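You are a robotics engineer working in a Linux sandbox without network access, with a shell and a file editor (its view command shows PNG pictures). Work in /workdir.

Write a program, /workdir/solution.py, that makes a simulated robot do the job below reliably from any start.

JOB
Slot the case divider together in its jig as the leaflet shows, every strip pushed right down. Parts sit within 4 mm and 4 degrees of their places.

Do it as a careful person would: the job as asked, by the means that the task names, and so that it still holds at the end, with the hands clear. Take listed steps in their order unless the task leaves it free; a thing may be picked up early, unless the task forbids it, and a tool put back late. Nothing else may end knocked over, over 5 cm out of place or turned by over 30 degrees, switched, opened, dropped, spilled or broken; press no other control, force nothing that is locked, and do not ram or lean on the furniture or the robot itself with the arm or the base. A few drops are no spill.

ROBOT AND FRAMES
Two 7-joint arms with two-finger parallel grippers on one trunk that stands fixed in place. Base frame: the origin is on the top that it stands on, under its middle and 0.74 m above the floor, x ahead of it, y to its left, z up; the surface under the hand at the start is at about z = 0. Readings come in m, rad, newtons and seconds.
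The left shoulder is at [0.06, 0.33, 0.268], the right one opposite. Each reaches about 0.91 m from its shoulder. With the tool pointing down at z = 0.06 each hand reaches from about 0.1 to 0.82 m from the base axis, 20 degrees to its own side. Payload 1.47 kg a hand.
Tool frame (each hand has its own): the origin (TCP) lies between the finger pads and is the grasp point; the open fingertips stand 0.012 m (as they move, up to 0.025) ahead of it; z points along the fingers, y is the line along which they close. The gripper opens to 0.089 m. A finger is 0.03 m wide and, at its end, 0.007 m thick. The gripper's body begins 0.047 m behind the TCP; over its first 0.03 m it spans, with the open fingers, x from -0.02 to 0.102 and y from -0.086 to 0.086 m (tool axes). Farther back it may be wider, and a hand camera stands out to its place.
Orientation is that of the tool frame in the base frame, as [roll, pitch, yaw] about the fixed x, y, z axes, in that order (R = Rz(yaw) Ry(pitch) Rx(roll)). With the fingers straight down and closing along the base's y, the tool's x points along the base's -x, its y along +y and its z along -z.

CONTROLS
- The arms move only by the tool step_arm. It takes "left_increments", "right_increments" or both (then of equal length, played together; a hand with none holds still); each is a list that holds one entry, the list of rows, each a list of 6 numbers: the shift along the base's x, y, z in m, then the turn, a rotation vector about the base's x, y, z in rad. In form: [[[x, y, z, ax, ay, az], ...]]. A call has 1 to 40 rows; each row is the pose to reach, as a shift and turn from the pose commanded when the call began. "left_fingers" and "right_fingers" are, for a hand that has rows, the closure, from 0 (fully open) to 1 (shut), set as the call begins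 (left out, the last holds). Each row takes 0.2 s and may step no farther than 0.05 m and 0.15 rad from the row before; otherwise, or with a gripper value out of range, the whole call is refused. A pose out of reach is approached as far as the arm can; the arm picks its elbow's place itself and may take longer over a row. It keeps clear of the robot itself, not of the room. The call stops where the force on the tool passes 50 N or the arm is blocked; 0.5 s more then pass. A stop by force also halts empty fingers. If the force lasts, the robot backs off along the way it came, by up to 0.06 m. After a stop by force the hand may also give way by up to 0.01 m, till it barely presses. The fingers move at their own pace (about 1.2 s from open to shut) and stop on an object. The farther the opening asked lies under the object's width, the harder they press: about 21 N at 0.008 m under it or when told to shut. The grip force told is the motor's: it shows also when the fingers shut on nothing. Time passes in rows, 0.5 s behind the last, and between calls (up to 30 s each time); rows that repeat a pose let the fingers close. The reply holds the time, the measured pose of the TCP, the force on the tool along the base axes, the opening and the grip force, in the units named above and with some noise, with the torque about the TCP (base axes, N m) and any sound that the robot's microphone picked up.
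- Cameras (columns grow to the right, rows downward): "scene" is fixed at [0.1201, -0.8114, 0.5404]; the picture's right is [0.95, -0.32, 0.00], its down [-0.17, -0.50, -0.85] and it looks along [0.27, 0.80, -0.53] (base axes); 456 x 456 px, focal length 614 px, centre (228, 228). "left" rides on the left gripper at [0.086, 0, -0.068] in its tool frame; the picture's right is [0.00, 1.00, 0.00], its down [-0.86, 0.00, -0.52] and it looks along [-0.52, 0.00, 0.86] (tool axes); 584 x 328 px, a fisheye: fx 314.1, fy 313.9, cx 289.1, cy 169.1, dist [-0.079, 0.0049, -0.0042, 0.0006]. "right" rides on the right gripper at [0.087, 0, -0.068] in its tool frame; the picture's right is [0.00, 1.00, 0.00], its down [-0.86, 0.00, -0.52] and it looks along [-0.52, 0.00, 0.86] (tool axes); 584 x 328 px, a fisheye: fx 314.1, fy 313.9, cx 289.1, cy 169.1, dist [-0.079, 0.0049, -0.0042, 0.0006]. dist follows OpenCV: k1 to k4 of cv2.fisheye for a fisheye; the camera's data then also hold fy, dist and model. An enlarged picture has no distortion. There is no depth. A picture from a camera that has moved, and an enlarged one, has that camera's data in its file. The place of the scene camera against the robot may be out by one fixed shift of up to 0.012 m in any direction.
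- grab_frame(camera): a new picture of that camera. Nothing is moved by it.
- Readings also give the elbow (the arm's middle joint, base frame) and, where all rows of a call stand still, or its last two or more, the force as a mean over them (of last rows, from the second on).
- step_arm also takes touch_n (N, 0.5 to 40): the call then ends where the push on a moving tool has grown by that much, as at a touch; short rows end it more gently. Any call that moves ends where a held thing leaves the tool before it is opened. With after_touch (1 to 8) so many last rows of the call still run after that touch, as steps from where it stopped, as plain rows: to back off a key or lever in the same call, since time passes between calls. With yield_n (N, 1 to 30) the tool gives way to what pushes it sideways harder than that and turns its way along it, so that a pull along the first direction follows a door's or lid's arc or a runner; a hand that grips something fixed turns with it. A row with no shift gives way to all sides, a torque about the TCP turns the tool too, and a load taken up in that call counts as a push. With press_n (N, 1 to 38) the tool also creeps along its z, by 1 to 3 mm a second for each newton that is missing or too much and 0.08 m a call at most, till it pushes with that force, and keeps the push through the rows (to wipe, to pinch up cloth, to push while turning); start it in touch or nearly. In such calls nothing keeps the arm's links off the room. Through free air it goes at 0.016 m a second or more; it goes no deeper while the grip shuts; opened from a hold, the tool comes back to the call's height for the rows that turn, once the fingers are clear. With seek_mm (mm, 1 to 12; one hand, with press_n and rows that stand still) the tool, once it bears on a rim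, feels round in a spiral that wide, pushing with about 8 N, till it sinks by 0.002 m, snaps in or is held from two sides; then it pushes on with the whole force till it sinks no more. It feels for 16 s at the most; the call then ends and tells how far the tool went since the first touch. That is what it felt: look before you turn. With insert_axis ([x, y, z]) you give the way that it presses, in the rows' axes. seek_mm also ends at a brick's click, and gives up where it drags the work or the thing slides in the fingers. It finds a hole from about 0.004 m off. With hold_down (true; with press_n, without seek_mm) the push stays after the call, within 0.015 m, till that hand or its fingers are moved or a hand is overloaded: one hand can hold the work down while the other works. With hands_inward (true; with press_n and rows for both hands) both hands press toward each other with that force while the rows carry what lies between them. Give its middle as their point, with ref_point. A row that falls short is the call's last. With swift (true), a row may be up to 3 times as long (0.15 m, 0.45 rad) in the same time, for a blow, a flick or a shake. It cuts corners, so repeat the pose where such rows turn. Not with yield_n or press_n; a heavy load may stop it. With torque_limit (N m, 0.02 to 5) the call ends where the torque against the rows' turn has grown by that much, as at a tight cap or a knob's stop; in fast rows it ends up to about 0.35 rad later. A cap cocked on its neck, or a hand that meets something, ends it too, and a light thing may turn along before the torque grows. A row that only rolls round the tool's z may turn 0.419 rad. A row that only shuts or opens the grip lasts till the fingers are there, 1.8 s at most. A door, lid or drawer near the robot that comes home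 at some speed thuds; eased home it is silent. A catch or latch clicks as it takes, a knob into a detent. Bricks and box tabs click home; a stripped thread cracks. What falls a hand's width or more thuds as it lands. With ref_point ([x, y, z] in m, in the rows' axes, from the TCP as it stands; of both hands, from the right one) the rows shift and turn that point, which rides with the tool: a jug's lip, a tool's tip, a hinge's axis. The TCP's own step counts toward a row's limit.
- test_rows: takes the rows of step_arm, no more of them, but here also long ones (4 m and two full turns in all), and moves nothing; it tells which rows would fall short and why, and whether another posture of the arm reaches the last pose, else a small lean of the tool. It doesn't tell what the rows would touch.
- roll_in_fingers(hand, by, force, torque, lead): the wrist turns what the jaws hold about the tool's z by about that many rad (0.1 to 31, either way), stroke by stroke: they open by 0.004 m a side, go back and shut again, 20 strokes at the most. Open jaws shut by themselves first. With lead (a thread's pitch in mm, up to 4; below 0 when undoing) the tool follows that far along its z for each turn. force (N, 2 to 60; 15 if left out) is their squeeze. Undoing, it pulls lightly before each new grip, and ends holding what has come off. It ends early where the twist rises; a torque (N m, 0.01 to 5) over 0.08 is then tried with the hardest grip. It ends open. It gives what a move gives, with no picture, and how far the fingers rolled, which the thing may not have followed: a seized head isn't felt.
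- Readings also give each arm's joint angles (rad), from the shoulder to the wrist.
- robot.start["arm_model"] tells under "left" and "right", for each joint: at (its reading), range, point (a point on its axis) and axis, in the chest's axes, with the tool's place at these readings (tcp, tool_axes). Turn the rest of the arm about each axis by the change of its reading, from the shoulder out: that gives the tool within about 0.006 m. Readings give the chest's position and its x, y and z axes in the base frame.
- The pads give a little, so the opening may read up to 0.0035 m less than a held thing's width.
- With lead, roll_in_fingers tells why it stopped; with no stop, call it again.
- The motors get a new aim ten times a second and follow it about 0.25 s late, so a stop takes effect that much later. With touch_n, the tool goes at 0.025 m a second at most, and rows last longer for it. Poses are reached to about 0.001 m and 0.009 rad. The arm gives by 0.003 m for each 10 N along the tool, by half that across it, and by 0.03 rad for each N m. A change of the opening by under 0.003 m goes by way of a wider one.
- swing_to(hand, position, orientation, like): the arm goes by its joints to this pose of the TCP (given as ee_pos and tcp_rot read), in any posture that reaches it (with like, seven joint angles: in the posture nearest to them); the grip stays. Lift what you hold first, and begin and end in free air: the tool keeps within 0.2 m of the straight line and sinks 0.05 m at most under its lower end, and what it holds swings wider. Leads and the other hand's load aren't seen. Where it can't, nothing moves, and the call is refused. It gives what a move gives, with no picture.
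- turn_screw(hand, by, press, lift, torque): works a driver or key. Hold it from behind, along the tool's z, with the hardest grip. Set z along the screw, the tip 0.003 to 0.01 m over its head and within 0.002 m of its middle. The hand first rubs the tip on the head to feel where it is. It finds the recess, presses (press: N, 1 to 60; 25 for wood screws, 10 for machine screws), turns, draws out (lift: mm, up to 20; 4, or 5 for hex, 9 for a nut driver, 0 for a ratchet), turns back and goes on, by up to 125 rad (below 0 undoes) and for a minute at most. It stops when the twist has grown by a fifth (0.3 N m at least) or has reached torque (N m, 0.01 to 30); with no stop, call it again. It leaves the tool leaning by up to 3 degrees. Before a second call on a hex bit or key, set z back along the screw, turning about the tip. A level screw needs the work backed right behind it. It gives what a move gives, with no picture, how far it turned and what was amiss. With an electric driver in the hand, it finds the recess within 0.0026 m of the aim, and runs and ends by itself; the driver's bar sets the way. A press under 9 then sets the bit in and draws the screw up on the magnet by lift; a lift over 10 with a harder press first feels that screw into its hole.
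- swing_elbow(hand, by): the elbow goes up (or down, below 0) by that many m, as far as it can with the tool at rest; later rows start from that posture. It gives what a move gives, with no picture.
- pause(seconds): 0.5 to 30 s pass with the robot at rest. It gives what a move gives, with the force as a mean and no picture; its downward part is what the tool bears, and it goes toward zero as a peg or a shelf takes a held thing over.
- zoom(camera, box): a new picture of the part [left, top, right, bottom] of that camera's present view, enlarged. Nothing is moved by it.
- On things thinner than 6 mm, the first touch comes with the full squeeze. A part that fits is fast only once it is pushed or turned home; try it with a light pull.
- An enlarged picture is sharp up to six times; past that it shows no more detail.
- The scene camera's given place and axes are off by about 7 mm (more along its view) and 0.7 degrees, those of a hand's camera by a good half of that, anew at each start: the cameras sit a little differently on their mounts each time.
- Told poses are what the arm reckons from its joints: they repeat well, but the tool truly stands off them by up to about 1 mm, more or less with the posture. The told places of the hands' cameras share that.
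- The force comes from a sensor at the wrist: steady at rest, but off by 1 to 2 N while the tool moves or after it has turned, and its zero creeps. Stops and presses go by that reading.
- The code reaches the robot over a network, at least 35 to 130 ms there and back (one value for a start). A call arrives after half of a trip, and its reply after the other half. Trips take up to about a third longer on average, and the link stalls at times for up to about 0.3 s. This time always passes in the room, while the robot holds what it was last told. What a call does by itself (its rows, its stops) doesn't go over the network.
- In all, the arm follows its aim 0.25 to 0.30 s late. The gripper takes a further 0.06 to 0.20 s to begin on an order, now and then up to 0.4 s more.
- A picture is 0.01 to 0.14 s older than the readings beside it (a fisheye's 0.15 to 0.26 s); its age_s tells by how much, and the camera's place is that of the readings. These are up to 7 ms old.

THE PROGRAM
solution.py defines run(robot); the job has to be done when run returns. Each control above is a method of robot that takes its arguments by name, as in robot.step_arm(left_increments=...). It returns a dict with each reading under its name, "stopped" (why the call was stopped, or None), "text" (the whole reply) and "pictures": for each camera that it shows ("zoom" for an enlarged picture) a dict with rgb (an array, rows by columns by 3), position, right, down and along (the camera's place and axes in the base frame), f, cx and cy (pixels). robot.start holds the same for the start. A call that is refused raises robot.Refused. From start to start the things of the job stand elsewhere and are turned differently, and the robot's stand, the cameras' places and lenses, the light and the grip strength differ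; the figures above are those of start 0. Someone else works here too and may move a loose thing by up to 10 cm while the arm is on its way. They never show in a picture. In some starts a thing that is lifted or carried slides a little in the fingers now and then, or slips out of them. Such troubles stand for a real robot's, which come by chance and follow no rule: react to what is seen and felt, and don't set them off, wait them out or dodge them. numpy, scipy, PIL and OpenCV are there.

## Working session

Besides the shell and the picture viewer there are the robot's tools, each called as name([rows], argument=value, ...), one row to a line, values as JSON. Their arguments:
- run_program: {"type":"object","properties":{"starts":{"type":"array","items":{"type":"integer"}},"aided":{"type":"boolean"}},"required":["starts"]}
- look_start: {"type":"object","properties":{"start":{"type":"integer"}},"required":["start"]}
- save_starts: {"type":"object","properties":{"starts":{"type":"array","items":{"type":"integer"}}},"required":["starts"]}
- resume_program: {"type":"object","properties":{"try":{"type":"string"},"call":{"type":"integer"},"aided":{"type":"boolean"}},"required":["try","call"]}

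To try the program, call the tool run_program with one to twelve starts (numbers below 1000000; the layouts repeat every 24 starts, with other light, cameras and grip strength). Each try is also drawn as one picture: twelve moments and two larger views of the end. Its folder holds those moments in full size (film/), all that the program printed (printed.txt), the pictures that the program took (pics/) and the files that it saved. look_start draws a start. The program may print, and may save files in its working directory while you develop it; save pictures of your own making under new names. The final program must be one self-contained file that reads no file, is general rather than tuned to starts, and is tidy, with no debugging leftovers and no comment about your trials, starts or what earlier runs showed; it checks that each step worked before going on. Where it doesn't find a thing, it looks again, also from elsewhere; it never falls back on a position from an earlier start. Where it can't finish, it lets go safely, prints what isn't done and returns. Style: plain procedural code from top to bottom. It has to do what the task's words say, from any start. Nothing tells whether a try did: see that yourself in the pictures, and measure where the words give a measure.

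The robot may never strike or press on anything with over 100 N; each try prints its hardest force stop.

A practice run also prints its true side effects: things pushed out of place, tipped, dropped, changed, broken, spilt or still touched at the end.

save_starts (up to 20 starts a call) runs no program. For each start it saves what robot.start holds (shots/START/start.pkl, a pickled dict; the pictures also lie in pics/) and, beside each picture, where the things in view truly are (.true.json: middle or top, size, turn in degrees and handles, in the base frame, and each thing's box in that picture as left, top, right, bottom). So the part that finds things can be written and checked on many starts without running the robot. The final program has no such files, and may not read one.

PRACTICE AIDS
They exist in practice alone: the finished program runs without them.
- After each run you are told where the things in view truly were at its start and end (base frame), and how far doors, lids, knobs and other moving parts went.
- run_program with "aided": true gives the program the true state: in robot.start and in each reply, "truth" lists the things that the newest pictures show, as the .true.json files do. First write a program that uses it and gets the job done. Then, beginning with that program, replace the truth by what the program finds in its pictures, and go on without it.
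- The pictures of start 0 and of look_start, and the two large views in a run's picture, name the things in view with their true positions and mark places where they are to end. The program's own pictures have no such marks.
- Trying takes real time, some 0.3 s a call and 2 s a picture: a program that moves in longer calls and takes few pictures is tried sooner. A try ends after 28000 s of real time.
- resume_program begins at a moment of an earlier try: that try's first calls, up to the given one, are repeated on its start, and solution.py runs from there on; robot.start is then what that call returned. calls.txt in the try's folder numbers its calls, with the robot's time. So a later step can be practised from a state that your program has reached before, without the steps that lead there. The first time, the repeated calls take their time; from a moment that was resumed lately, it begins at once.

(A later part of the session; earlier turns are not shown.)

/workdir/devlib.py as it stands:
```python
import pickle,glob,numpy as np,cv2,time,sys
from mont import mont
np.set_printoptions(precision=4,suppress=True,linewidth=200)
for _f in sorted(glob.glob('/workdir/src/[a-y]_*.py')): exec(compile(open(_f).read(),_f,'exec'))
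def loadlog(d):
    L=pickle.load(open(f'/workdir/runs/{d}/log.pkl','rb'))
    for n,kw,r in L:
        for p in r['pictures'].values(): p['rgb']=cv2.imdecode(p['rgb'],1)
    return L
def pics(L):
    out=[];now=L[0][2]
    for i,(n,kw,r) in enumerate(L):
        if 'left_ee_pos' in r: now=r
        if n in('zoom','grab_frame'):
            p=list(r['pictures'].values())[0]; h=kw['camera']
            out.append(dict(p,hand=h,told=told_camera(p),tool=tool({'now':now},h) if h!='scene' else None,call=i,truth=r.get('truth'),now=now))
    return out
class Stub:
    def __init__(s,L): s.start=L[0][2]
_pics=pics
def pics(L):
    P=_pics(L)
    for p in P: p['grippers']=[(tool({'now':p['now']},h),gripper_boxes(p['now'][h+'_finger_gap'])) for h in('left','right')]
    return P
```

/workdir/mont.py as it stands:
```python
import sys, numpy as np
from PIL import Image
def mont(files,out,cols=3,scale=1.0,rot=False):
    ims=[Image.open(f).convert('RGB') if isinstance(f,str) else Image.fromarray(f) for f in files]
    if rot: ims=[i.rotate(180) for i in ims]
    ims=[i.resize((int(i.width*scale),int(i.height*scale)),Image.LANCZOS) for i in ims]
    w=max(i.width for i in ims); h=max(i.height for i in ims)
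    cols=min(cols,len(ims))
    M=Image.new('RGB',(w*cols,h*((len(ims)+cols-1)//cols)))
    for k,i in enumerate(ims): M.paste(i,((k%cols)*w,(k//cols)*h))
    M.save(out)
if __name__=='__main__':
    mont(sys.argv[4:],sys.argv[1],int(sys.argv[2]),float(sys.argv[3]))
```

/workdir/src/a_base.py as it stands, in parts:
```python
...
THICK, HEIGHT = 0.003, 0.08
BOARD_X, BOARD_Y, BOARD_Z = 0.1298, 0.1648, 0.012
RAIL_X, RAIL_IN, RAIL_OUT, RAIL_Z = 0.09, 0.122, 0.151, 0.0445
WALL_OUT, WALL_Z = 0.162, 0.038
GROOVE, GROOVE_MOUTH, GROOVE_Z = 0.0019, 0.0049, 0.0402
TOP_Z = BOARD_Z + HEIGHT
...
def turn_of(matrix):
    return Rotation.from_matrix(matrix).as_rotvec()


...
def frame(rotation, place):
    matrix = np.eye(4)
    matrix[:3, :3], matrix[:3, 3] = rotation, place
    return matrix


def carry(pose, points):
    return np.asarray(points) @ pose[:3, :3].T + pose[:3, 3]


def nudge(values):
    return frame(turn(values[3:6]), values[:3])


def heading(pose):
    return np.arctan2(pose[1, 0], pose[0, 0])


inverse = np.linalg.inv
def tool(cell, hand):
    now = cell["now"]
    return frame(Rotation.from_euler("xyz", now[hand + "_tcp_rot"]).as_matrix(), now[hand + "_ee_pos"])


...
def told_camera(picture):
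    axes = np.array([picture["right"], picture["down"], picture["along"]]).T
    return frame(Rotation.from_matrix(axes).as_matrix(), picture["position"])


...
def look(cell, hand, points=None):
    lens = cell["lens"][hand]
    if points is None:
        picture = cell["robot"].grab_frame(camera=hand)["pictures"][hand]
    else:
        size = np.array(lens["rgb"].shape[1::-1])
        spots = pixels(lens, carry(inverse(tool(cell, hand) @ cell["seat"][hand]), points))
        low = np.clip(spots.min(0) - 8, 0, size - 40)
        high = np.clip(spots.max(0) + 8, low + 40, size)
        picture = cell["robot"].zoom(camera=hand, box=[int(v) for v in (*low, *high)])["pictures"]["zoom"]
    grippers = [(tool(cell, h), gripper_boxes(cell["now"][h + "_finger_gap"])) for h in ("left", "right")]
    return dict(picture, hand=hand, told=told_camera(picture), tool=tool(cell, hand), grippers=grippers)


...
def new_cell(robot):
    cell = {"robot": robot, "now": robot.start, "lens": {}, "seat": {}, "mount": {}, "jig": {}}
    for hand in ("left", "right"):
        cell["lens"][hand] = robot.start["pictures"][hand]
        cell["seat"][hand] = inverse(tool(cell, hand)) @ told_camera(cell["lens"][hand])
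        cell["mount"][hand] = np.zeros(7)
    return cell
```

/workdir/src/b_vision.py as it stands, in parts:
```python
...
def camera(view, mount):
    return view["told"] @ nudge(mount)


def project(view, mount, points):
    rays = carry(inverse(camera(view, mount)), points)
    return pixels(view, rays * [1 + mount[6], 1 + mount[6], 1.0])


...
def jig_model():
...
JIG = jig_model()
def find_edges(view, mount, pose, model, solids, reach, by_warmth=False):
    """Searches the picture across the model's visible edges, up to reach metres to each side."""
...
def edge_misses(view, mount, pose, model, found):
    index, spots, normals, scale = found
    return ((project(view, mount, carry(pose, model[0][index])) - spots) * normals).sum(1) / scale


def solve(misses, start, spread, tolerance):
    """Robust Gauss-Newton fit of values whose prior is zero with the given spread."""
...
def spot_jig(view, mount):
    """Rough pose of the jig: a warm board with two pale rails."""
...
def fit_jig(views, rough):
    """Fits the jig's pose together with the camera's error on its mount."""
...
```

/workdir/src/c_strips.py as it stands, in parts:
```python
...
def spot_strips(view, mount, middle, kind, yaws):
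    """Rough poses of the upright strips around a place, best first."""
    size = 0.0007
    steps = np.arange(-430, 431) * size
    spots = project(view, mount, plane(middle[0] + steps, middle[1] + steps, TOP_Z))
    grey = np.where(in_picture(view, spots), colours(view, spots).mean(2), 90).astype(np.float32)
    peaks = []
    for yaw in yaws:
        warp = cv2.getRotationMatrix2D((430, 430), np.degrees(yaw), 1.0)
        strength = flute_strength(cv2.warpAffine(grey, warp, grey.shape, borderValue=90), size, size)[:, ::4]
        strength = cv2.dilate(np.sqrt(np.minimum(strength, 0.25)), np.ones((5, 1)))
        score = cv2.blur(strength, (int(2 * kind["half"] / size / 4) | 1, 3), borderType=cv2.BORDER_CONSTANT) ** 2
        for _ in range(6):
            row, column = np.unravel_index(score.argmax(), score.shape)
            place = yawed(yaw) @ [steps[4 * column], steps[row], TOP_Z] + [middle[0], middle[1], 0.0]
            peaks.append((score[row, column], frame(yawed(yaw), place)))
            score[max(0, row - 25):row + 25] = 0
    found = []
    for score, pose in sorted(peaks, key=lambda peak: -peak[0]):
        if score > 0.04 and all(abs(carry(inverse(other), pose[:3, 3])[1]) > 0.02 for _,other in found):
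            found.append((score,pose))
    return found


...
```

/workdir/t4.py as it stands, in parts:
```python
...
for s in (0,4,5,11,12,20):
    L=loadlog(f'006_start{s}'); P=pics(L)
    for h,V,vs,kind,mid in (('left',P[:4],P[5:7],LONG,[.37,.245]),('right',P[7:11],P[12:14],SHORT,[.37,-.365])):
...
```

```bash
cd /workdir; sed 's/stopped in row.*/STOP/; s/ None \[\]//; s/np.float32//g' runs/007_start11/printed.txt | grep -v -e above -e ' down ' -e lift -e ' pre ' | head -98 | cut -c1-190
```

```text
[2] 6.5 [0.037, -0.637, 0.089, 2.162, 0.054, 1.613, 0.112]
[3] 10.3 [-0.054, -0.634, -0.082, 2.162, -0.044, 1.613, -0.122]
[4] view right [0.4045, -0.0395, 0.3189] err [0.1 0.4 0.7] [-3. -2.  1.] F [-1.3, -1.6, -0.3] T [0.26, -0.18, 0.12] gap 0.0889 0.1
[6] view right [0.409, 0.0535, 0.2238] err [-0.2 -0.2 -0.5] [-4. -1. -3.] F [-1.3, -1.9, 0.0] T [0.3, -0.18, 0.07] gap 0.0889 0.0
[8] view right [0.4088, -0.1658, 0.2245] err [-0.4  0.5  0.2] [ 4.  4. -2.] F [-0.9, -1.5, -0.2] T [0.25, -0.12, 0.06] gap 0.0889 0.1
[10] view right [0.356, 0.0242, 0.2604] err [ 0.7 -0.5  0. ] [-2. -4.  6.] F [-0.9, -0.8, -0.6] T [0.16, -0.12, 0.01] gap 0.0889 0.1
[11] right JIG [ 0.3581 -0.0498] -0.002324423722220279 [ 1.3211 -0.575  18.2163  4.8179 -0.2296 -7.967  -5.63  ] 311 0.0001291829463747997
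[13] view left [0.3911, -0.0464, 0.3173] err [-0.  -0.7  0. ] [ 2.  1. -2.] F [-2.4, -0.2, -1.0] T [0.02, -0.38, 0.02] gap 0.0889 0.0
[15] view left [0.4135, -0.146, 0.2236] err [-0.   0.6  0.4] [ 4. -2.  2.] F [-2.3, -0.4, -1.0] T [0.06, -0.35, -0.01] gap 0.0889 0.0
[17] view left [0.4132, 0.073, 0.2233] err [-0.3 -0.4  0.1] [ 2. -3.  3.] F [-2.5, -0.3, -1.1] T [0.05, -0.39, 0.01] gap 0.0889 0.1
[19] view left [0.3596, -0.1197, 0.2593] err [0.2 0.  0.1] [ 7. -1. -3.] F [-1.9, -0.7, -1.0] T [0.09, -0.28, 0.02] gap 0.0889 0.0
[20] left JIG [ 0.3596 -0.0487] 0.002499109722476262 [ 0.3579 -1.5559 -4.3046  0.4834  0.9187  2.6194 -9.0895] 297 0.00014868641858611657
[23] found 3
[25] STRIP [0.3072 0.1749] -3.4387013803447086 0.8266666666666667 0.0021000000000000003 [(0.72269243), (0.35292846)]
[25]    truth [0.309, 0.174, 0.052] -4.0 0 [0.012, 0.092] expected [0.3072 0.1749 0.052 ]
[28] down2 left [0.3079, 0.1743, 0.0823] err [ 0.7 -0.6  0.3] [-0.  2. -3.] F [0.1, 0.0, 0.0] T [0.0, 0.02, 0.01] gap 0.03 0.1
[29] shut left [0.3079, 0.1743, 0.0822] err [ 0.7 -0.6  0.2] [-0.  2. -3.] F [0.1, -0.1, 0.2] T [0.01, 0.01, 0.0] gap 0.0027 21.9
[29] held [-0.0008 -0.0006 -0.0098] [ 0.0006  0.002  -0.003 ]
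[30]    truth [0.309, 0.174, 0.052] -4.0 0 [0.012, 0.092] expected [0.3071 0.1743 0.052 ]
[34] over left [0.4197, -0.0486, 0.1966] err [ 0.1  0.7 -0.6] [ 2. -1. -6.] F [0.9, 0.0, -0.1] T [0.0, 0.13, 0.0] gap 0.0027 21.6
[35]    truth [0.419, -0.05, 0.166] -90.0 0 [0.126, 0.207] expected [ 0.4197 -0.0478  0.1664]
[36] observe right [0.3261, -0.2186, 0.3397] err [-0.5  0.3  0.2] [ 2.  3. -0.] F [-0.1, -1.3, -0.3] T [0.2, -0.02, 0.06] gap 0.0889 0.2
[36] [-0.649, -1.058, 0.393, 2.499, 0.799, 1.618, 1.686]
[42] pre2 left [0.4201, -0.0495, 0.1276] err [ 0.5 -0.2  0.4] [-2.  2. -3.] F [0.9, -0.1, 0.0] T [0.02, 0.11, 0.01] gap 0.0027 21.9
[43]   in 0.023 left [0.4197, -0.0492, 0.1052] err [0.1 0.1 0. ] [-2.  0. -3.] F [0.7, 0.0, 0.0] T [-0.04, -0.02, 0.01] gap 0.0027 22.1
[44]   in 0.01 left [0.4196, -0.0491, 0.0923] err [-0.   0.2  0.1] [-2.  2. -3.] F [0.2, -0.3, -0.4] T [0.05, 0.01, 0.0] gap 0.0027 22.0
[45]   in 0.002 left [0.4198, -0.0494, 0.0847] err [ 0.2 -0.1  0.5] [ 9. -2.  3.] F [0.7, 0.2, 0.2] T [0.05, -0.07, -0.12] gap 0.003 22.6
[46]   in -0.003 left [0.4201, -0.05, 0.0819] err [ 0.5 -0.7  2.7] [-2.  0.  1.] F [-0.9, 2.8, 5.3] T [-0.4, 0.04, -0.14] gap 0.003 22.2
[47] open left [0.42, -0.0499, 0.0818]  F [0.2, 0.1, -0.1] T [0.0, 0.04, -0.01] gap 0.0201 0.2
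[49]    truth [0.42, -0.051, 0.052] -90.0 0 [0.012, 0.092] expected [ 0.4196 -0.0485  0.052 ]
[51] STRIP [0.3098 0.2202] -3.4227446751583286 0.8106666666666666 0.0011 [(0.68547374), (0.34504148)]
[51]    truth [0.311, 0.219, 0.052] -4.0 0 [0.012, 0.092] expected [0.3098 0.2202 0.052 ]
[54] down2 left [0.3101, 0.2202, 0.0818] err [ 0.3 -0.  -0.2] [ 4. -2.  1.] F [-0.1, -0.1, -0.2] T [0.01, -0.01, 0.0] gap 0.03 0.0
[55] shut left [0.3101, 0.22, 0.0817] err [ 0.3 -0.2 -0.3] [ 3. -2. -1.] F [-0.1, -0.7, -0.2] T [-0.06, -0.01, -0.04] gap 0.0027 21.9
[55] held [-0.0003 -0.0002 -0.0103] [-0.0036 -0.002  -0.0013]
[56]    truth [0.312, 0.22, 0.052] -4.0 0 [0.012, 0.092] expected [0.3098 0.2201 0.052 ]
[60] over left [0.3599, -0.0486, 0.1966] err [ 0.3  0.4 -0.1] [ 0. -2. -1.] F [0.6, 0.1, 0.2] T [-0.02, 0.09, 0.01] gap 0.0027 22.0
[61]    truth [0.36, -0.05, 0.167] -90.0 0 [0.127, 0.207] expected [ 0.3599 -0.0483  0.1669]
[63] pre2 left [0.3593, -0.0489, 0.1275] err [-0.3  0.1  0.8] [-3.  2. -3.] F [0.7, 0.0, 0.0] T [-0.01, 0.08, 0.0] gap 0.0027 21.9
[64]   in 0.023 left [0.3599, -0.0489, 0.1046] err [ 0.3  0.1 -0.1] [ 6.  0. -3.] F [0.0, -0.1, 0.2] T [0.02, 0.0, -0.01] gap 0.0027 21.9
[65]   in 0.01 left [0.3596, -0.0489, 0.0919] err [-0.   0.1  0.2] [-5. -7.  2.] F [0.6, 0.3, -0.5] T [0.01, -0.02, -0.06] gap 0.003 22.0
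[66]   in 0.002 left [0.3598, -0.0491, 0.0833] err [ 0.2 -0.1 -0.4] [-1.  2.  1.] F [0.4, 0.0, -0.3] T [0.03, -0.03, -0.04] gap 0.0027 22.5
[67]   in -0.003 left [0.3599, -0.0491, 0.0813] err [ 0.3 -0.1  2.6] [ 0. -1.  1.] F [0.5, 1.2, 4.7] T [0.04, 0.01, -0.04] gap 0.0027 21.7
[68] open left [0.3598, -0.049, 0.0812]  F [0.2, 0.0, -0.1] T [0.0, 0.03, -0.01] gap 0.0201 0.0
[70]    truth [0.36, -0.051, 0.052] -90.0 0 [0.012, 0.092] expected [ 0.3596 -0.0487  0.052 ]
[72] STRIP [0.3126 0.2654] -3.299597828589832 0.7586666666666667 0.0008 [(0.684134), (0.09549804)]
[72]    truth [0.314, 0.265, 0.052] -3.0 0 [0.012, 0.092] expected [0.3126 0.2654 0.052 ]
[75] down2 left [0.3133, 0.2656, 0.0816] err [ 0.7  0.2 -0.4] [-6. -4. -1.] F [0.2, 0.0, 0.0] T [0.01, 0.03, 0.02] gap 0.03 0.0
[76] shut left [0.3133, 0.2655, 0.0816] err [ 0.7  0.1 -0.4] [-7. -3.  8.] F [0.0, -0.3, 0.0] T [-0.03, -0.01, -0.02] gap 0.0027 22.2
[76] held [-0.0007  0.0002 -0.0104] [ 0.0066 -0.003   0.0076]
[77]    truth [0.314, 0.265, 0.052] -3.0 0 [0.012, 0.092] expected [0.3126 0.2653 0.052 ]
[81] over left [0.2999, -0.0486, 0.196] err [ 0.3  0.9 -0.6] [ 1. -4.  1.] F [0.7, -0.1, 0.0] T [0.05, 0.12, 0.01] gap 0.0027 21.8
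[82]    truth [0.3, -0.05, 0.167] -90.0 0 [0.126, 0.207] expected [ 0.3    -0.0478  0.1664]
[83] observe right [0.2072, -0.2183, 0.3387] err [ 0.3  0.6 -0.8] [-4. -4. -0.] F [0.1, -0.8, -0.4] T [0.13, 0.01, 0.05] gap 0.0889 0.0
[83] [-0.775, -1.499, 0.183, 2.611, 0.714, 2.044, 1.63]
[89] pre2 left [0.2996, -0.0495, 0.1273] err [-0.   0.   0.7] [5. 5. 1.] F [0.7, -0.1, 0.2] T [0.01, 0.09, 0.0] gap 0.0027 22.2
[90]   in 0.023 left [0.2998, -0.0505, 0.1049] err [ 0.2 -1.   0.3] [-16.  -2.  -1.] F [-0.2, -0.6, 1.4] T [-0.34, 0.0, -0.02] gap 0.0027 21.5
[91]   in 0.01 left [0.3004, -0.049, 0.0936] err [0.8 0.5 2. ] [ 0.  2. -3.] F [-0.6, 2.5, 8.9] T [-0.37, 0.04, -0.06] gap 0.0027 22.4
[92]   in 0.002 left [0.3006, -0.0486, 0.0935] err [1.  0.9 9.9] [ 5.  4. -1.] F [0.4, -0.2, 1.8] T [0.31, 0.04, -0.03] gap 0.0027 21.9 STOP
[93] open left [0.2996, -0.0486, 0.0937]  F [0.1, 0.0, 0.0] T [0.0, 0.01, -0.01] gap 0.0201 0.0
[95]    truth [0.3, -0.05, 0.065] -90.0 5 [0.012, 0.118] expected [ 0.2996 -0.0488  0.052 ]
[97] found 4
[99] STRIP [ 0.2923 -0.316 ] 5.708295077754717 0.9333333333333333 0.0004 [(0.8744831), (0.38754848)]
[99]    truth [0.294, -0.317, 0.052] 6.0 0 [0.012, 0.092] expected [ 0.2923 -0.316   0.052 ]
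[102] down2 right [0.3245, -0.3131, 0.0817] err [ 0.3 -0.3 -0.3] [8. 2. 0.] F [0.1, 0.0, -0.1] T [0.0, 0.01, 0.0] gap 0.0296 0.0
[103] shut right [0.3245, -0.3131, 0.0816] err [ 0.3 -0.3 -0.4] [8. 2. 0.] F [-0.1, -0.2, -0.2] T [0.01, -0.02, 0.01] gap 0.0027 22.1
[103] held [-0.0323 -0.0004 -0.0104] [-0.0086  0.001   0.0004]
[104]    truth [0.294, -0.316, 0.052] 6.0 0 [0.012, 0.092] expected [ 0.2923 -0.3161  0.052 ]
[106] over right [0.3908, 0.041, 0.1961] err [ 0.2  0.9 -0.5] [-4. -1. -3.] F [-0.1, -0.6, -0.2] T [0.09, -0.02, -0.01] gap 0.0027 21.6
[107]    truth [0.361, 0.041, 0.167] 0.0 0 [0.126, 0.207] expected [0.3585 0.0411 0.1665]
[108] observe left [0.3582, 0.2114, 0.3219] err [0.3 0.4 0.1] [-4. -1. -0.] F [-0.1, -0.4, 0.2] T [0.07, -0.01, 0.0] gap 0.0201 0.0
[108] [-0.822, -0.792, 0.574, 2.342, 0.822, 1.698, 1.164]
[114] pre2 right [0.3913, 0.0399, 0.1736] err [ 0.7 -0.2 -0. ] [ 6. -3.  4.] F [0.3, -0.1, -0.3] T [0.01, 0.04, -0.01] gap 0.0027 22.1
[115]   in 0.066 right [0.391, 0.04, 0.1475] err [ 0.4 -0.1 -0.1] [-6.  1. -5.] F [-0.2, 0.3, 0.2] T [-0.04, -0.04, 0.0] gap 0.0027 21.9
[116]   in 0.05 right [0.3905, 0.0405, 0.1315] err [-0.1  0.4 -0.1] [ 4. -1.  3.] F [0.0, -0.5, -0.2] T [0.07, 0.0, 0.0] gap 0.0027 22.0
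[117]   in 0.03 right [0.3898, 0.0403, 0.1114] err [-0.8  0.2 -0.2] [ 2.  1. -5.] F [-0.3, 0.1, -0.1] T [-0.02, -0.04, 0.0] gap 0.0027 22.6
[118]   in 0.01 right [0.3931, 0.0413, 0.0978] err [2.5 1.2 6.2] [2. 8. 5.] F [1.0, -0.6, 10.5] T [-0.07, 0.41, 0.04] gap 0.0027 21.9
[119]   in 0.002 right [0.3928, 0.0409, 0.0978] err [ 2.2  0.8 14.2] [ 2. -3.  6.] F [-0.8, 0.8, 1.1] T [-0.04, -0.24, -0.08] gap 0.003 21.7 STOP
[120] open right [0.3916, 0.0401, 0.0978]  F [0.1, -0.3, -0.4] T [0.05, 0.01, 0.0] gap 0.0201 0.0
[122]    truth [0.362, 0.04, 0.072] 0.0 4 [0.025, 0.119] expected [0.3583 0.0402 0.052 ]
[124] STRIP [ 0.2967 -0.3607] 5.682423533690332 0.9866666666666667 0.00020000000000000004 [(0.830133), (0.16217113)]
[124]    truth [0.299, -0.361, 0.052] 6.0 0 [0.012, 0.092] expected [ 0.2967 -0.3607  0.052 ]
[127] down2 right [0.3284, -0.358, 0.0816] err [-0.2 -0.5 -0.4] [ 5. -1.  7.] F [0.0, 0.0, -0.1] T [0.0, 0.01, 0.0] gap 0.03 0.0
[128] shut right [0.3284, -0.358, 0.0816] err [-0.2 -0.5 -0.4] [ 5. -1.  7.] F [0.2, -0.1, -0.2] T [0.01, 0.03, 0.0] gap 0.0027 21.7
[128] held [-0.0318 -0.0007 -0.0104] [-0.0046 -0.001   0.0068]
[129]    truth [0.299, -0.362, 0.052] 6.0 0 [0.012, 0.092] expected [ 0.2968 -0.3612  0.052 ]
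[131] over right [0.3902, -0.0201, 0.1969] err [ 0.2 -0.2  0.3] [ 2. -7.  0.] F [-0.2, -0.2, -0.3] T [0.03, -0.02, -0.01] gap 0.0027 22.0
[132]    truth [0.361, -0.02, 0.167] 0.0 0 [0.127, 0.208] expected [ 0.3586 -0.02    0.1671]
[134] pre2 right [0.3904, -0.0197, 0.1737] err [0.4 0.2 0.1] [ 2.  2. -1.] F [0.0, 0.3, -0.4] T [-0.04, -0.01, 0.0] gap 0.0027 22.0
[135]   in 0.066 right [0.3895, -0.0201, 0.148] err [-0.5 -0.2  0.4] [-2.  1. -1.] F [0.0, 0.2, 1.9] T [0.0, 0.14, -0.02] gap 0.0027 22.3
[136]   in 0.05 right [0.3905, -0.0201, 0.1342] err [ 0.5 -0.2  2.6] [-5.  8. -1.] F [0.6, -0.1, 5.9] T [-0.13, 0.53, -0.02] gap 0.0027 21.7
[137]   in 0.03 right [0.392, -0.02, 0.1257] err [ 2.  -0.1 14.1] [-10.   1.  -1.] F [0.8, 1.5, 2.1] T [-0.28, 0.04, -0.01] gap 0.003 22.0 STOP
[138] open right [0.3901, -0.0207, 0.1245]  F [-0.2, 0.0, -0.1] T [0.0, -0.03, -0.01] gap 0.0201 0.0
[140]    truth [0.361, -0.02, 0.103] 0.0 10 [0.043, 0.164] expected [ 0.3582 -0.0198  0.052 ]
[142] STRIP [ 0.3015 -0.405 ] 5.82741126164653 0.9866666666666667 -0.00030000000000000003 [(0.8712726), (0.52063197)]
[142]    truth [0.303, -0.406, 0.052] 6.0 0 [0.012, 0.092] expected [ 0.3015 -0.405   0.052 ]
[145] down2 right [0.3337, -0.401, 0.0814] err [ 0.3  0.7 -0.6] [ 2. -2. -1.] F [-0.4, 0.1, -0.1] T [-0.02, -0.06, 0.0] gap 0.03 0.1
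[146] shut right [0.3337, -0.4012, 0.0814] err [ 0.3  0.5 -0.6] [-0. -2.  1.] F [-0.3, -0.9, -0.2] T [-0.07, -0.06, 0.05] gap 0.0027 22.0
```

View /workdir/runs/007_start11/film.png

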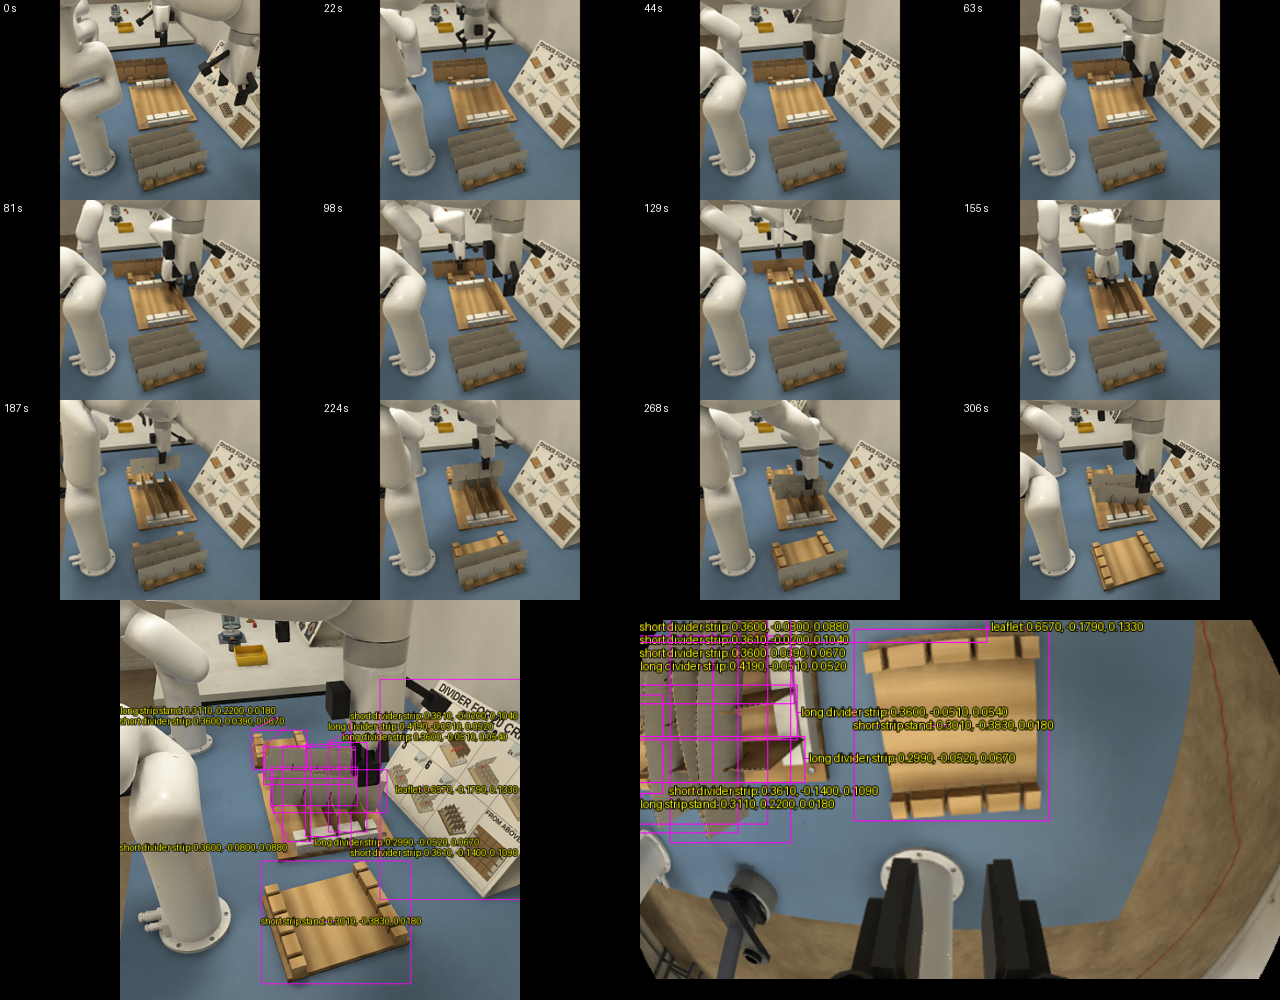

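```bash
cd /workdir; cat > t5.py <<'EOF'
from devlib import *
import devlib as D
sets=[]
for s in (0,4,5,12,20):
    P=pics(loadlog(f'006_start{s}')); sets+=[P[:4],P[7:11]]
P=pics(loadlog('007_start11')); sets+=[P[:4],P[4:8]]
J=frame(np.eye(3),[.36,-.05,0])
pts=JIG['all'][0]; tg=JIG['all'][1]
allr=[]
for V in sets:
    sc,r=spot_jig(V[0],np.zeros(7)); pose,m,n,e=fit_jig(V,r)
    x=np.r_[np.zeros(24),m[6],0,0]
    W=[dict(v,told=J@inverse(pose)@camera(v,m)) for v in V]
    def vw(k,x): return dict(W[k],cx=W[k]['cx']+x[25]*W[k]['f'],cy=W[k]['cy']+x[26]*W[k]['f']),np.r_[x[6*k:6*k+6],x[24]]
    for it in range(3):
        F=[find_edges(*vw(k,x),J,JIG['all'],[(J,JIG['boxes'])],.0012) for k in range(4)]
        f=lambda x:np.concatenate([edge_misses(*vw(k,x),J,JIG['all'],F[k]) for k in range(4)])
        x=solve(f,x,[1]*24+[1,float(sys.argv[1]),float(sys.argv[1])],.0002)
    print(V[0]['hand'],'f,cx,cy',x[24:]*1000,'res',np.median(abs(f(x)))*1000)
    A=[];B=[]
    for k in range(4):
        C=camera(*vw(k,x)); a=inverse(V[k]['told'])@C; b=inverse(V[k]['tool']@inverse(V[0]['tool'])@V[0]['told'])@C
        A.append(np.r_[a[:3,3],turn_of(a[:3,:3])]*1000); B.append(np.r_[b[:3,3],turn_of(b[:3,:3])]*1000)
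        i,sp,nn,scl=F[k]; w,mm=vw(k,x)
        g=np.stack([((project(w,mm,carry(J,pts[i]+1e-4*u))-project(w,mm,carry(J,pts[i])))*nn).sum(1)/scl/1e-4 for u in np.eye(3)],1)
        allr.append(np.c_[i,edge_misses(w,mm,J,JIG['all'],F[k]),g])
    print('   vs cam',np.std(A,0).round(2),' vs tcp',np.std(B,0).round(2))
R=np.vstack(allr); i=R[:,0].astype(int); G={}
for k,(p,t) in enumerate(zip(pts,tg)):
    ax=0 if abs(t[1])>.5 else 1; c=p[ax]; c0=round(c/.06)*.06 if ax==0 and abs(c)<.08 else 0
    G.setdefault((ax,round(abs(c-c0),4),round(p[2],4)),[]).append((k,np.sign(c-c0)))
for key,l in G.items():
    sg=dict(l); s=np.isin(i,list(sg)); A=np.c_[R[s,2+key[0]]*[sg[j] for j in i[s]],R[s,4]]
    r=least_squares(lambda d:A@d+R[s,1]*1000,[0,0],loss='cauchy',f_scale=.1); print([float(k) for k in key],s.sum(),r.x,np.median(abs(r.fun)))
EOF
python3 t5.py 1e-6; python3 t5.py 1 | grep f,cx
```

```text
left f,cx,cy [-14.5612   0.      -0.    ] res 0.07326577276628378
   vs cam [0.77 0.29 0.72 1.88 1.3  1.02]  vs tcp [0.57 0.4  0.69 0.72 1.35 1.04]
right f,cx,cy [-9.0723  0.     -0.    ] res 0.0899226040756902
   vs cam [0.41 0.34 0.22 1.18 1.96 0.72]  vs tcp [0.23 0.28 0.28 0.75 1.31 0.42]
left f,cx,cy [-16.8699  -0.      -0.    ] res 0.08309127637248911
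   vs cam [0.55 0.57 1.07 0.8  1.92 0.84]  vs tcp [0.29 0.41 0.91 0.35 1.37 0.53]
right f,cx,cy [-13.1391  -0.      -0.    ] res 0.07767406090979802
   vs cam [0.68 0.37 0.66 1.73 1.55 1.12]  vs tcp [0.33 0.28 0.67 1.08 1.89 1.23]
left f,cx,cy [-12.4221   0.      -0.    ] res 0.07659392778656426
   vs cam [0.5  0.67 0.61 1.22 1.11 0.76]  vs tcp [0.46 0.41 0.36 1.32 1.18 1.03]
right f,cx,cy [-11.3292   0.      -0.    ] res 0.08700814919293062
   vs cam [0.4  0.6  0.63 1.51 0.87 0.38]  vs tcp [0.43 0.24 0.53 1.27 0.58 0.3 ]
left f,cx,cy [-16.5899  -0.      -0.    ] res 0.08112948690144722
   vs cam [0.41 0.44 0.59 0.6  2.05 1.11]  vs tcp [0.42 0.67 0.87 1.5  2.15 0.52]
right f,cx,cy [-8.6358 -0.     -0.    ] res 0.14014418774801246
   vs cam [0.72 0.28 0.31 1.94 0.32 0.42]  vs tcp [0.64 0.27 0.41 1.5  1.54 0.43]
left f,cx,cy [-10.1571   0.      -0.    ] res 0.1412262622584707
   vs cam [0.45 0.3  0.32 0.91 0.81 0.63]  vs tcp [0.54 0.29 0.38 0.14 0.64 0.69]
right f,cx,cy [-11.7915   0.      -0.    ] res 0.08074683927391547
   vs cam [0.34 0.12 0.48 1.83 2.22 1.16]  vs tcp [0.15 0.33 0.56 2.29 2.3  0.5 ]
right f,cx,cy [-9.2593 -0.     -0.    ] res 0.07255215914543464
   vs cam [0.33 0.99 0.49 0.59 1.16 0.22]  vs tcp [0.16 0.38 0.37 1.19 0.56 0.82]
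left f,cx,cy [-9.4793  0.     -0.    ] res 0.08634809825485375
   vs cam [0.48 0.44 0.54 0.62 1.35 0.39]  vs tcp [0.36 0.3  0.22 1.53 0.47 0.49]
[1.0, 0.1648, 0.012] 935 [ 0.0141 -0.5025] 0.14332381289232698
[0.0, 0.1298, 0.012] 4742 [-0.0161 -0.0589] 0.04667046264945886
[1.0, 0.162, 0.038] 2358 [0.0421 0.1134] 0.0680808351020846
[0.0, 0.0019, 0.0402] 2425 [-0.0649  0.1097] 0.10009437978603383
[0.0, 0.09, 0.0445] 753 [0.1449 0.3881] 0.07191897969849331
[0.0, 0.0049, 0.0445] 2098 [-0.0644  0.1982] 0.08917141901643061
[1.0, 0.122, 0.0445] 2055 [-0.0378 -0.028 ] 0.07325470336833238
left f,cx,cy [-20.2362   0.2826  -7.8727] res 0.07146334967304775
right f,cx,cy [-15.8428   0.9265  -6.9328] res 0.08457989167978353
left f,cx,cy [-22.8214  -1.3687  -6.0465] res 0.07545212582259002
right f,cx,cy [-19.5622   1.0925  -7.6845] res 0.06883843214308384
left f,cx,cy [-16.1965   0.4409  -5.2006] res 0.07978576095753295
right f,cx,cy [-16.7769   1.0671  -6.3374] res 0.07931555190448329
left f,cx,cy [-22.0001  -0.36    -6.574 ] res 0.07814807172546478
right f,cx,cy [-16.289    0.0123  -5.9837] res 0.12698228535653108
left f,cx,cy [-16.2318   1.801   -5.0849] res 0.13226463853040152
right f,cx,cy [-18.6722   1.6691  -7.6094] res 0.06991644662629688
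right f,cx,cy [-14.2227   0.0931  -4.4936] res 0.07217457272745231
left f,cx,cy [-13.4085   1.2822  -3.0584] res 0.07888667173591248
```

```bash
cd /workdir; cat > t6.py <<'EOF'
from devlib import *
import devlib as D
sets=[]
for s in (0,4,5,12,20):
    P=pics(loadlog(f'006_start{s}')); sets+=[P[:4],P[7:11]]
P=pics(loadlog('007_start11')); sets+=[P[:4],P[4:8]]
J=frame(np.eye(3),[.36,-.05,0])
names='BOARD_X BOARD_Y RAIL_X RAIL_IN RAIL_Z WALL_OUT WALL_Z GROOVE GROOVE_MOUTH GROOVE_Z'.split()
def model(d):
    for n,v in zip(names,d): setattr(D,n,v)
    return D.jig_model()
def wire(segments, spacing):
    points, tangents = [], []
    for a, b in np.array(segments, float):
        length = np.linalg.norm(b - a); count = 5 if length<.04 else 8 if length<.07 else 40
        points.append(a + np.outer((np.arange(count) + 0.7) / (count + 0.4), b - a)); tangents.append(np.tile((b - a) / length, (count, 1)))
    return np.vstack(points), np.vstack(tangents)
D.wire=wire
d=np.array([getattr(D,n) for n in names]); W=[];VV=[]
for V in sets:
    sc,r=spot_jig(V[0],np.zeros(7)); pose,m,n,e=fit_jig(V,r)
    W+=[dict(v,told=J@inverse(pose)@camera(v,m)@nudge([0,0,m[6]*.33,0,0,0])) for v in V]; VV+=V
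Z=np.zeros(7)
for it in range(7):
    M=model(d); Md=[model(d+1e-6*u)['all'] for u in np.eye(len(d))]; H=0;g=0;rs=[]
    for w in W:
        for reach in ([.003,.0012] if it==0 else [.0012]):
            F=find_edges(w,Z,J,M['all'],[(J,M['boxes'])],reach)
            x=solve(lambda x:edge_misses(w,np.r_[x,0],J,M['all'],F),np.zeros(6),[1]*6,reach/6); w['told']=w['told']@nudge(x)
        r=edge_misses(w,Z,J,M['all'],F); rs.append(np.median(abs(r)))
        A=np.stack([(edge_misses(w,Z,J,q,F)-r)/1e-6 for q in Md],1); B=np.stack([(edge_misses(w,1e-6*u,J,M['all'],F)-r)/1e-6 for u in np.eye(7)[:6]],1)
        s=1/np.sqrt(.00015**2+r**2); A*=s[:,None];B*=s[:,None]; A-=B@np.linalg.lstsq(B,A)[0]; H=H+A.T@A; g=g+A.T@(r*s)
    d=d-np.linalg.solve(H,g); print(np.mean(rs)*1000,d*1000)
print(names); print(np.array(rs).reshape(-1,4).T*1000)
for k in range(0,len(W),4):
    A=[];B=[]
    for j in range(k,k+4):
        C=W[j]['told']; a=inverse(VV[j]['told'])@C; b=inverse(VV[j]['tool'])@C
        A.append(np.r_[a[:3,3],turn_of(a[:3,:3])]*1000); B.append(np.r_[b[:3,3],turn_of(b[:3,:3])]*1000)
    print('   vs cam',np.std(A,0).round(2),' vs tcp',np.std(B,0).round(2),np.mean(B,0).round(1))
EOF
python3 t6.py
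```

```text
0.10783699607087002 [129.7946 164.7305  90.1502 121.9187  44.992  161.9949  38.507    1.8624   4.8644  40.6841]
0.07007922494832028 [129.7548 164.6807  90.1619 121.8766  45.048  161.9845  38.5235   1.847    4.8512  40.7343]
0.06320149973350335 [129.7395 164.6625  90.1643 121.8596  45.0663 161.9759  38.5317   1.8423   4.8455  40.7527]
0.06290141017051164 [129.7343 164.6533  90.1651 121.8539  45.0701 161.973   38.5305   1.8402   4.8431  40.7549]
0.0631324179299201 [129.7316 164.6496  90.1648 121.8509  45.0714 161.97    38.531    1.8392   4.8418  40.7545]
0.06333481726859655 [129.7308 164.647   90.1647 121.8502  45.0703 161.9697  38.5287   1.8389   4.8409  40.752 ]
0.06311607464666866 [129.7301 164.6462  90.1649 121.8493  45.0696 161.9688  38.528    1.8391   4.8405  40.7522]
['BOARD_X', 'BOARD_Y', 'RAIL_X', 'RAIL_IN', 'RAIL_Z', 'WALL_OUT', 'WALL_Z', 'GROOVE', 'GROOVE_MOUTH', 'GROOVE_Z']
[[0.0541 0.048  0.0429 0.0536 0.0481 0.0478 0.0395 0.0971 0.0847 0.0622 0.0412 0.0418]
 [0.0663 0.0788 0.0908 0.0647 0.0797 0.0614 0.0734 0.1186 0.1966 0.0736 0.0636 0.0655]
 [0.0633 0.0471 0.0463 0.0525 0.0451 0.0476 0.0533 0.0931 0.1043 0.0525 0.065  0.0673]
 [0.0573 0.0556 0.0438 0.0556 0.04   0.0405 0.0499 0.0575 0.0655 0.0419 0.0423 0.0485]]
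   vs cam [0.67 0.17 0.53 1.37 0.33 0.9 ]  vs tcp [0.13 0.33 0.52 0.8  0.62 1.11] [  92.1    1.9  -76.3 -426.4 -417.6 1533.7]
   vs cam [0.4  0.66 0.33 0.52 1.95 0.76]  vs tcp [0.26 0.21 0.14 1.07 0.91 0.81] [  83.9   -4.2  -60.8 -429.8 -423.8 1516. ]
   vs cam [0.43 0.37 0.22 0.5  1.14 0.9 ]  vs tcp [0.2  0.16 0.27 0.66 0.98 0.59] [  85.6    0.   -65.6 -421.2 -417.6 1535.1]
   vs cam [0.55 0.31 0.18 1.27 1.21 0.92]  vs tcp [0.11 0.19 0.15 1.53 0.99 0.99] [  82.9   -0.6  -64.7 -432.8 -420.  1530.3]
   vs cam [0.34 0.45 0.24 0.67 0.44 0.72]  vs tcp [0.41 0.42 0.23 1.07 0.23 0.83] [  85.4   -7.2  -70.6 -424.8 -427.8 1523.7]
   vs cam [0.29 0.4  0.06 0.82 0.61 0.39]  vs tcp [0.33 0.38 0.12 0.24 1.06 0.23] [  84.6   -0.6  -65.2 -431.9 -424.5 1528.4]
   vs cam [0.27 0.28 0.34 0.62 1.48 1.2 ]  vs tcp [0.45 0.18 0.26 1.64 0.53 0.39] [  87.1    0.5  -69.7 -420.8 -428.5 1529.3]
   vs cam [0.56 0.68 0.35 0.91 0.58 0.49]  vs tcp [0.29 0.53 0.12 1.08 1.08 0.29] [  86.6    0.8  -69.3 -432.5 -426.4 1527.3]
   vs cam [0.31 0.31 0.26 0.37 0.48 0.45]  vs tcp [0.29 0.42 0.1  0.53 1.1  0.64] [  80.4   -2.6  -65.6 -424.3 -426.4 1525.8]
   vs cam [0.55 0.39 0.4  1.1  1.63 1.01]  vs tcp [0.24 0.13 0.25 0.51 2.42 0.54] [  87.    -0.1  -69.1 -428.5 -433.8 1527.9]
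   vs cam [0.39 0.91 0.27 0.65 1.19 0.24]  vs tcp [0.3  0.21 0.17 1.24 0.43 0.71] [  79.2    1.3  -53.1 -421.1 -425.1 1520.5]
   vs cam [0.5  0.65 0.53 1.19 1.25 0.33]  vs tcp [0.2  0.34 0.41 0.97 0.54 0.25] [  91.6    0.5  -74.3 -428.  -422.6 1533.8]
```

```bash
cd /workdir; python3 - <<'EOF'
s=open('src/a_base.py').read()
s=s.replace("0.1298, 0.1648, 0.012","0.1297, 0.1647, 0.012").replace("0.09, 0.122, 0.151, 0.0445","0.0901, 0.1219, 0.151, 0.045").replace("0.162, 0.038","0.162, 0.0385").replace("0.0019, 0.0049, 0.0402","0.00185, 0.00485, 0.0407")
s=s.replace("told=told_camera(picture), tool","told=tool(cell, hand) @ cell[\"seat\"][hand], tool")
open('src/a_base.py','w').write(s)
s=open('devlib.py').read()
s=s.replace("    return P\n","    seat=new_cell(Stub(L))['seat']\n    for p in P:\n        if p['hand']!='scene': p['told']=p['tool']@seat[p['hand']]\n    return P\n")
open('devlib.py','w').write(s)
EOF
cat > t7.py <<'EOF'
from devlib import *
import devlib as D
sets=[]
for s in (0,4,5,12,20):
    P=pics(loadlog(f'006_start{s}')); sets+=[P[:4],P[7:11]]
P=pics(loadlog('007_start11')); sets+=[P[:4],P[4:8]]
for V in sets:
    sc,r=spot_jig(V[0],np.zeros(7)); o=''
    for D.FSPREAD in (1e-6,.01):
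        pose,m,n,e=fit_jig(V,r); o+=f'{(pose[:2,3]-[.36,-.05])*1000} {heading(pose):.4f} {m[6]:.4f} {n} {e*1000:.3f}   '
    print(o)
C={p['call']:p for p in P}
mont([C[k]['rgb'] for k in (30,35,38,104,107,110,37,39,111)],'/tmp/a.png',3)
EOF
python3 t7.py
```

```text
[-0.3795 -0.899 ] -0.0002 -0.0000 284 0.139   [-0.3902 -0.839 ] -0.0006 -0.0039 293 0.145   
[-0.3427  0.3656] -0.0033 -0.0000 310 0.113   [-0.325   0.3483] -0.0040 -0.0026 311 0.111   
[-0.1999 -0.9982] 0.0022 -0.0000 299 0.182   [-0.1511 -0.907 ] 0.0004 -0.0042 305 0.153   
[-0.1928  0.1789] -0.0057 -0.0000 266 0.135   [-0.189   0.1723] -0.0056 -0.0008 267 0.129   
[-0.9956 -0.7554] 0.0013 -0.0000 292 0.141   [-0.9672 -0.7307] -0.0001 -0.0050 299 0.102   
[-0.1478 -0.6009] -0.0024 -0.0000 291 0.082   [-0.1336 -0.5871] -0.0029 -0.0025 294 0.074   
[-0.4696 -0.5921] 0.0100 -0.0000 294 0.145   [-0.4131 -0.5215] 0.0086 -0.0030 299 0.143   
[-0.4284 -0.5824] 0.0005 0.0000 292 0.097   [-0.4299 -0.5831] 0.0005 0.0000 293 0.098   
[0.8627 0.0705] -0.0067 -0.0000 277 0.189   [0.9037 0.1669] -0.0088 -0.0068 296 0.140   
[-1.4337  0.093 ] -0.0104 0.0000 297 0.160   [-1.4513  0.1041] -0.0100 0.0018 296 0.148   
[-0.1102  0.0755] -0.0014 0.0000 318 0.094   [-0.1141  0.0757] -0.0014 0.0003 318 0.094   
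[0.2716 0.5634] 0.0021 -0.0000 314 0.126   [0.2538 0.6532] 0.0020 -0.0074 317 0.113   
```

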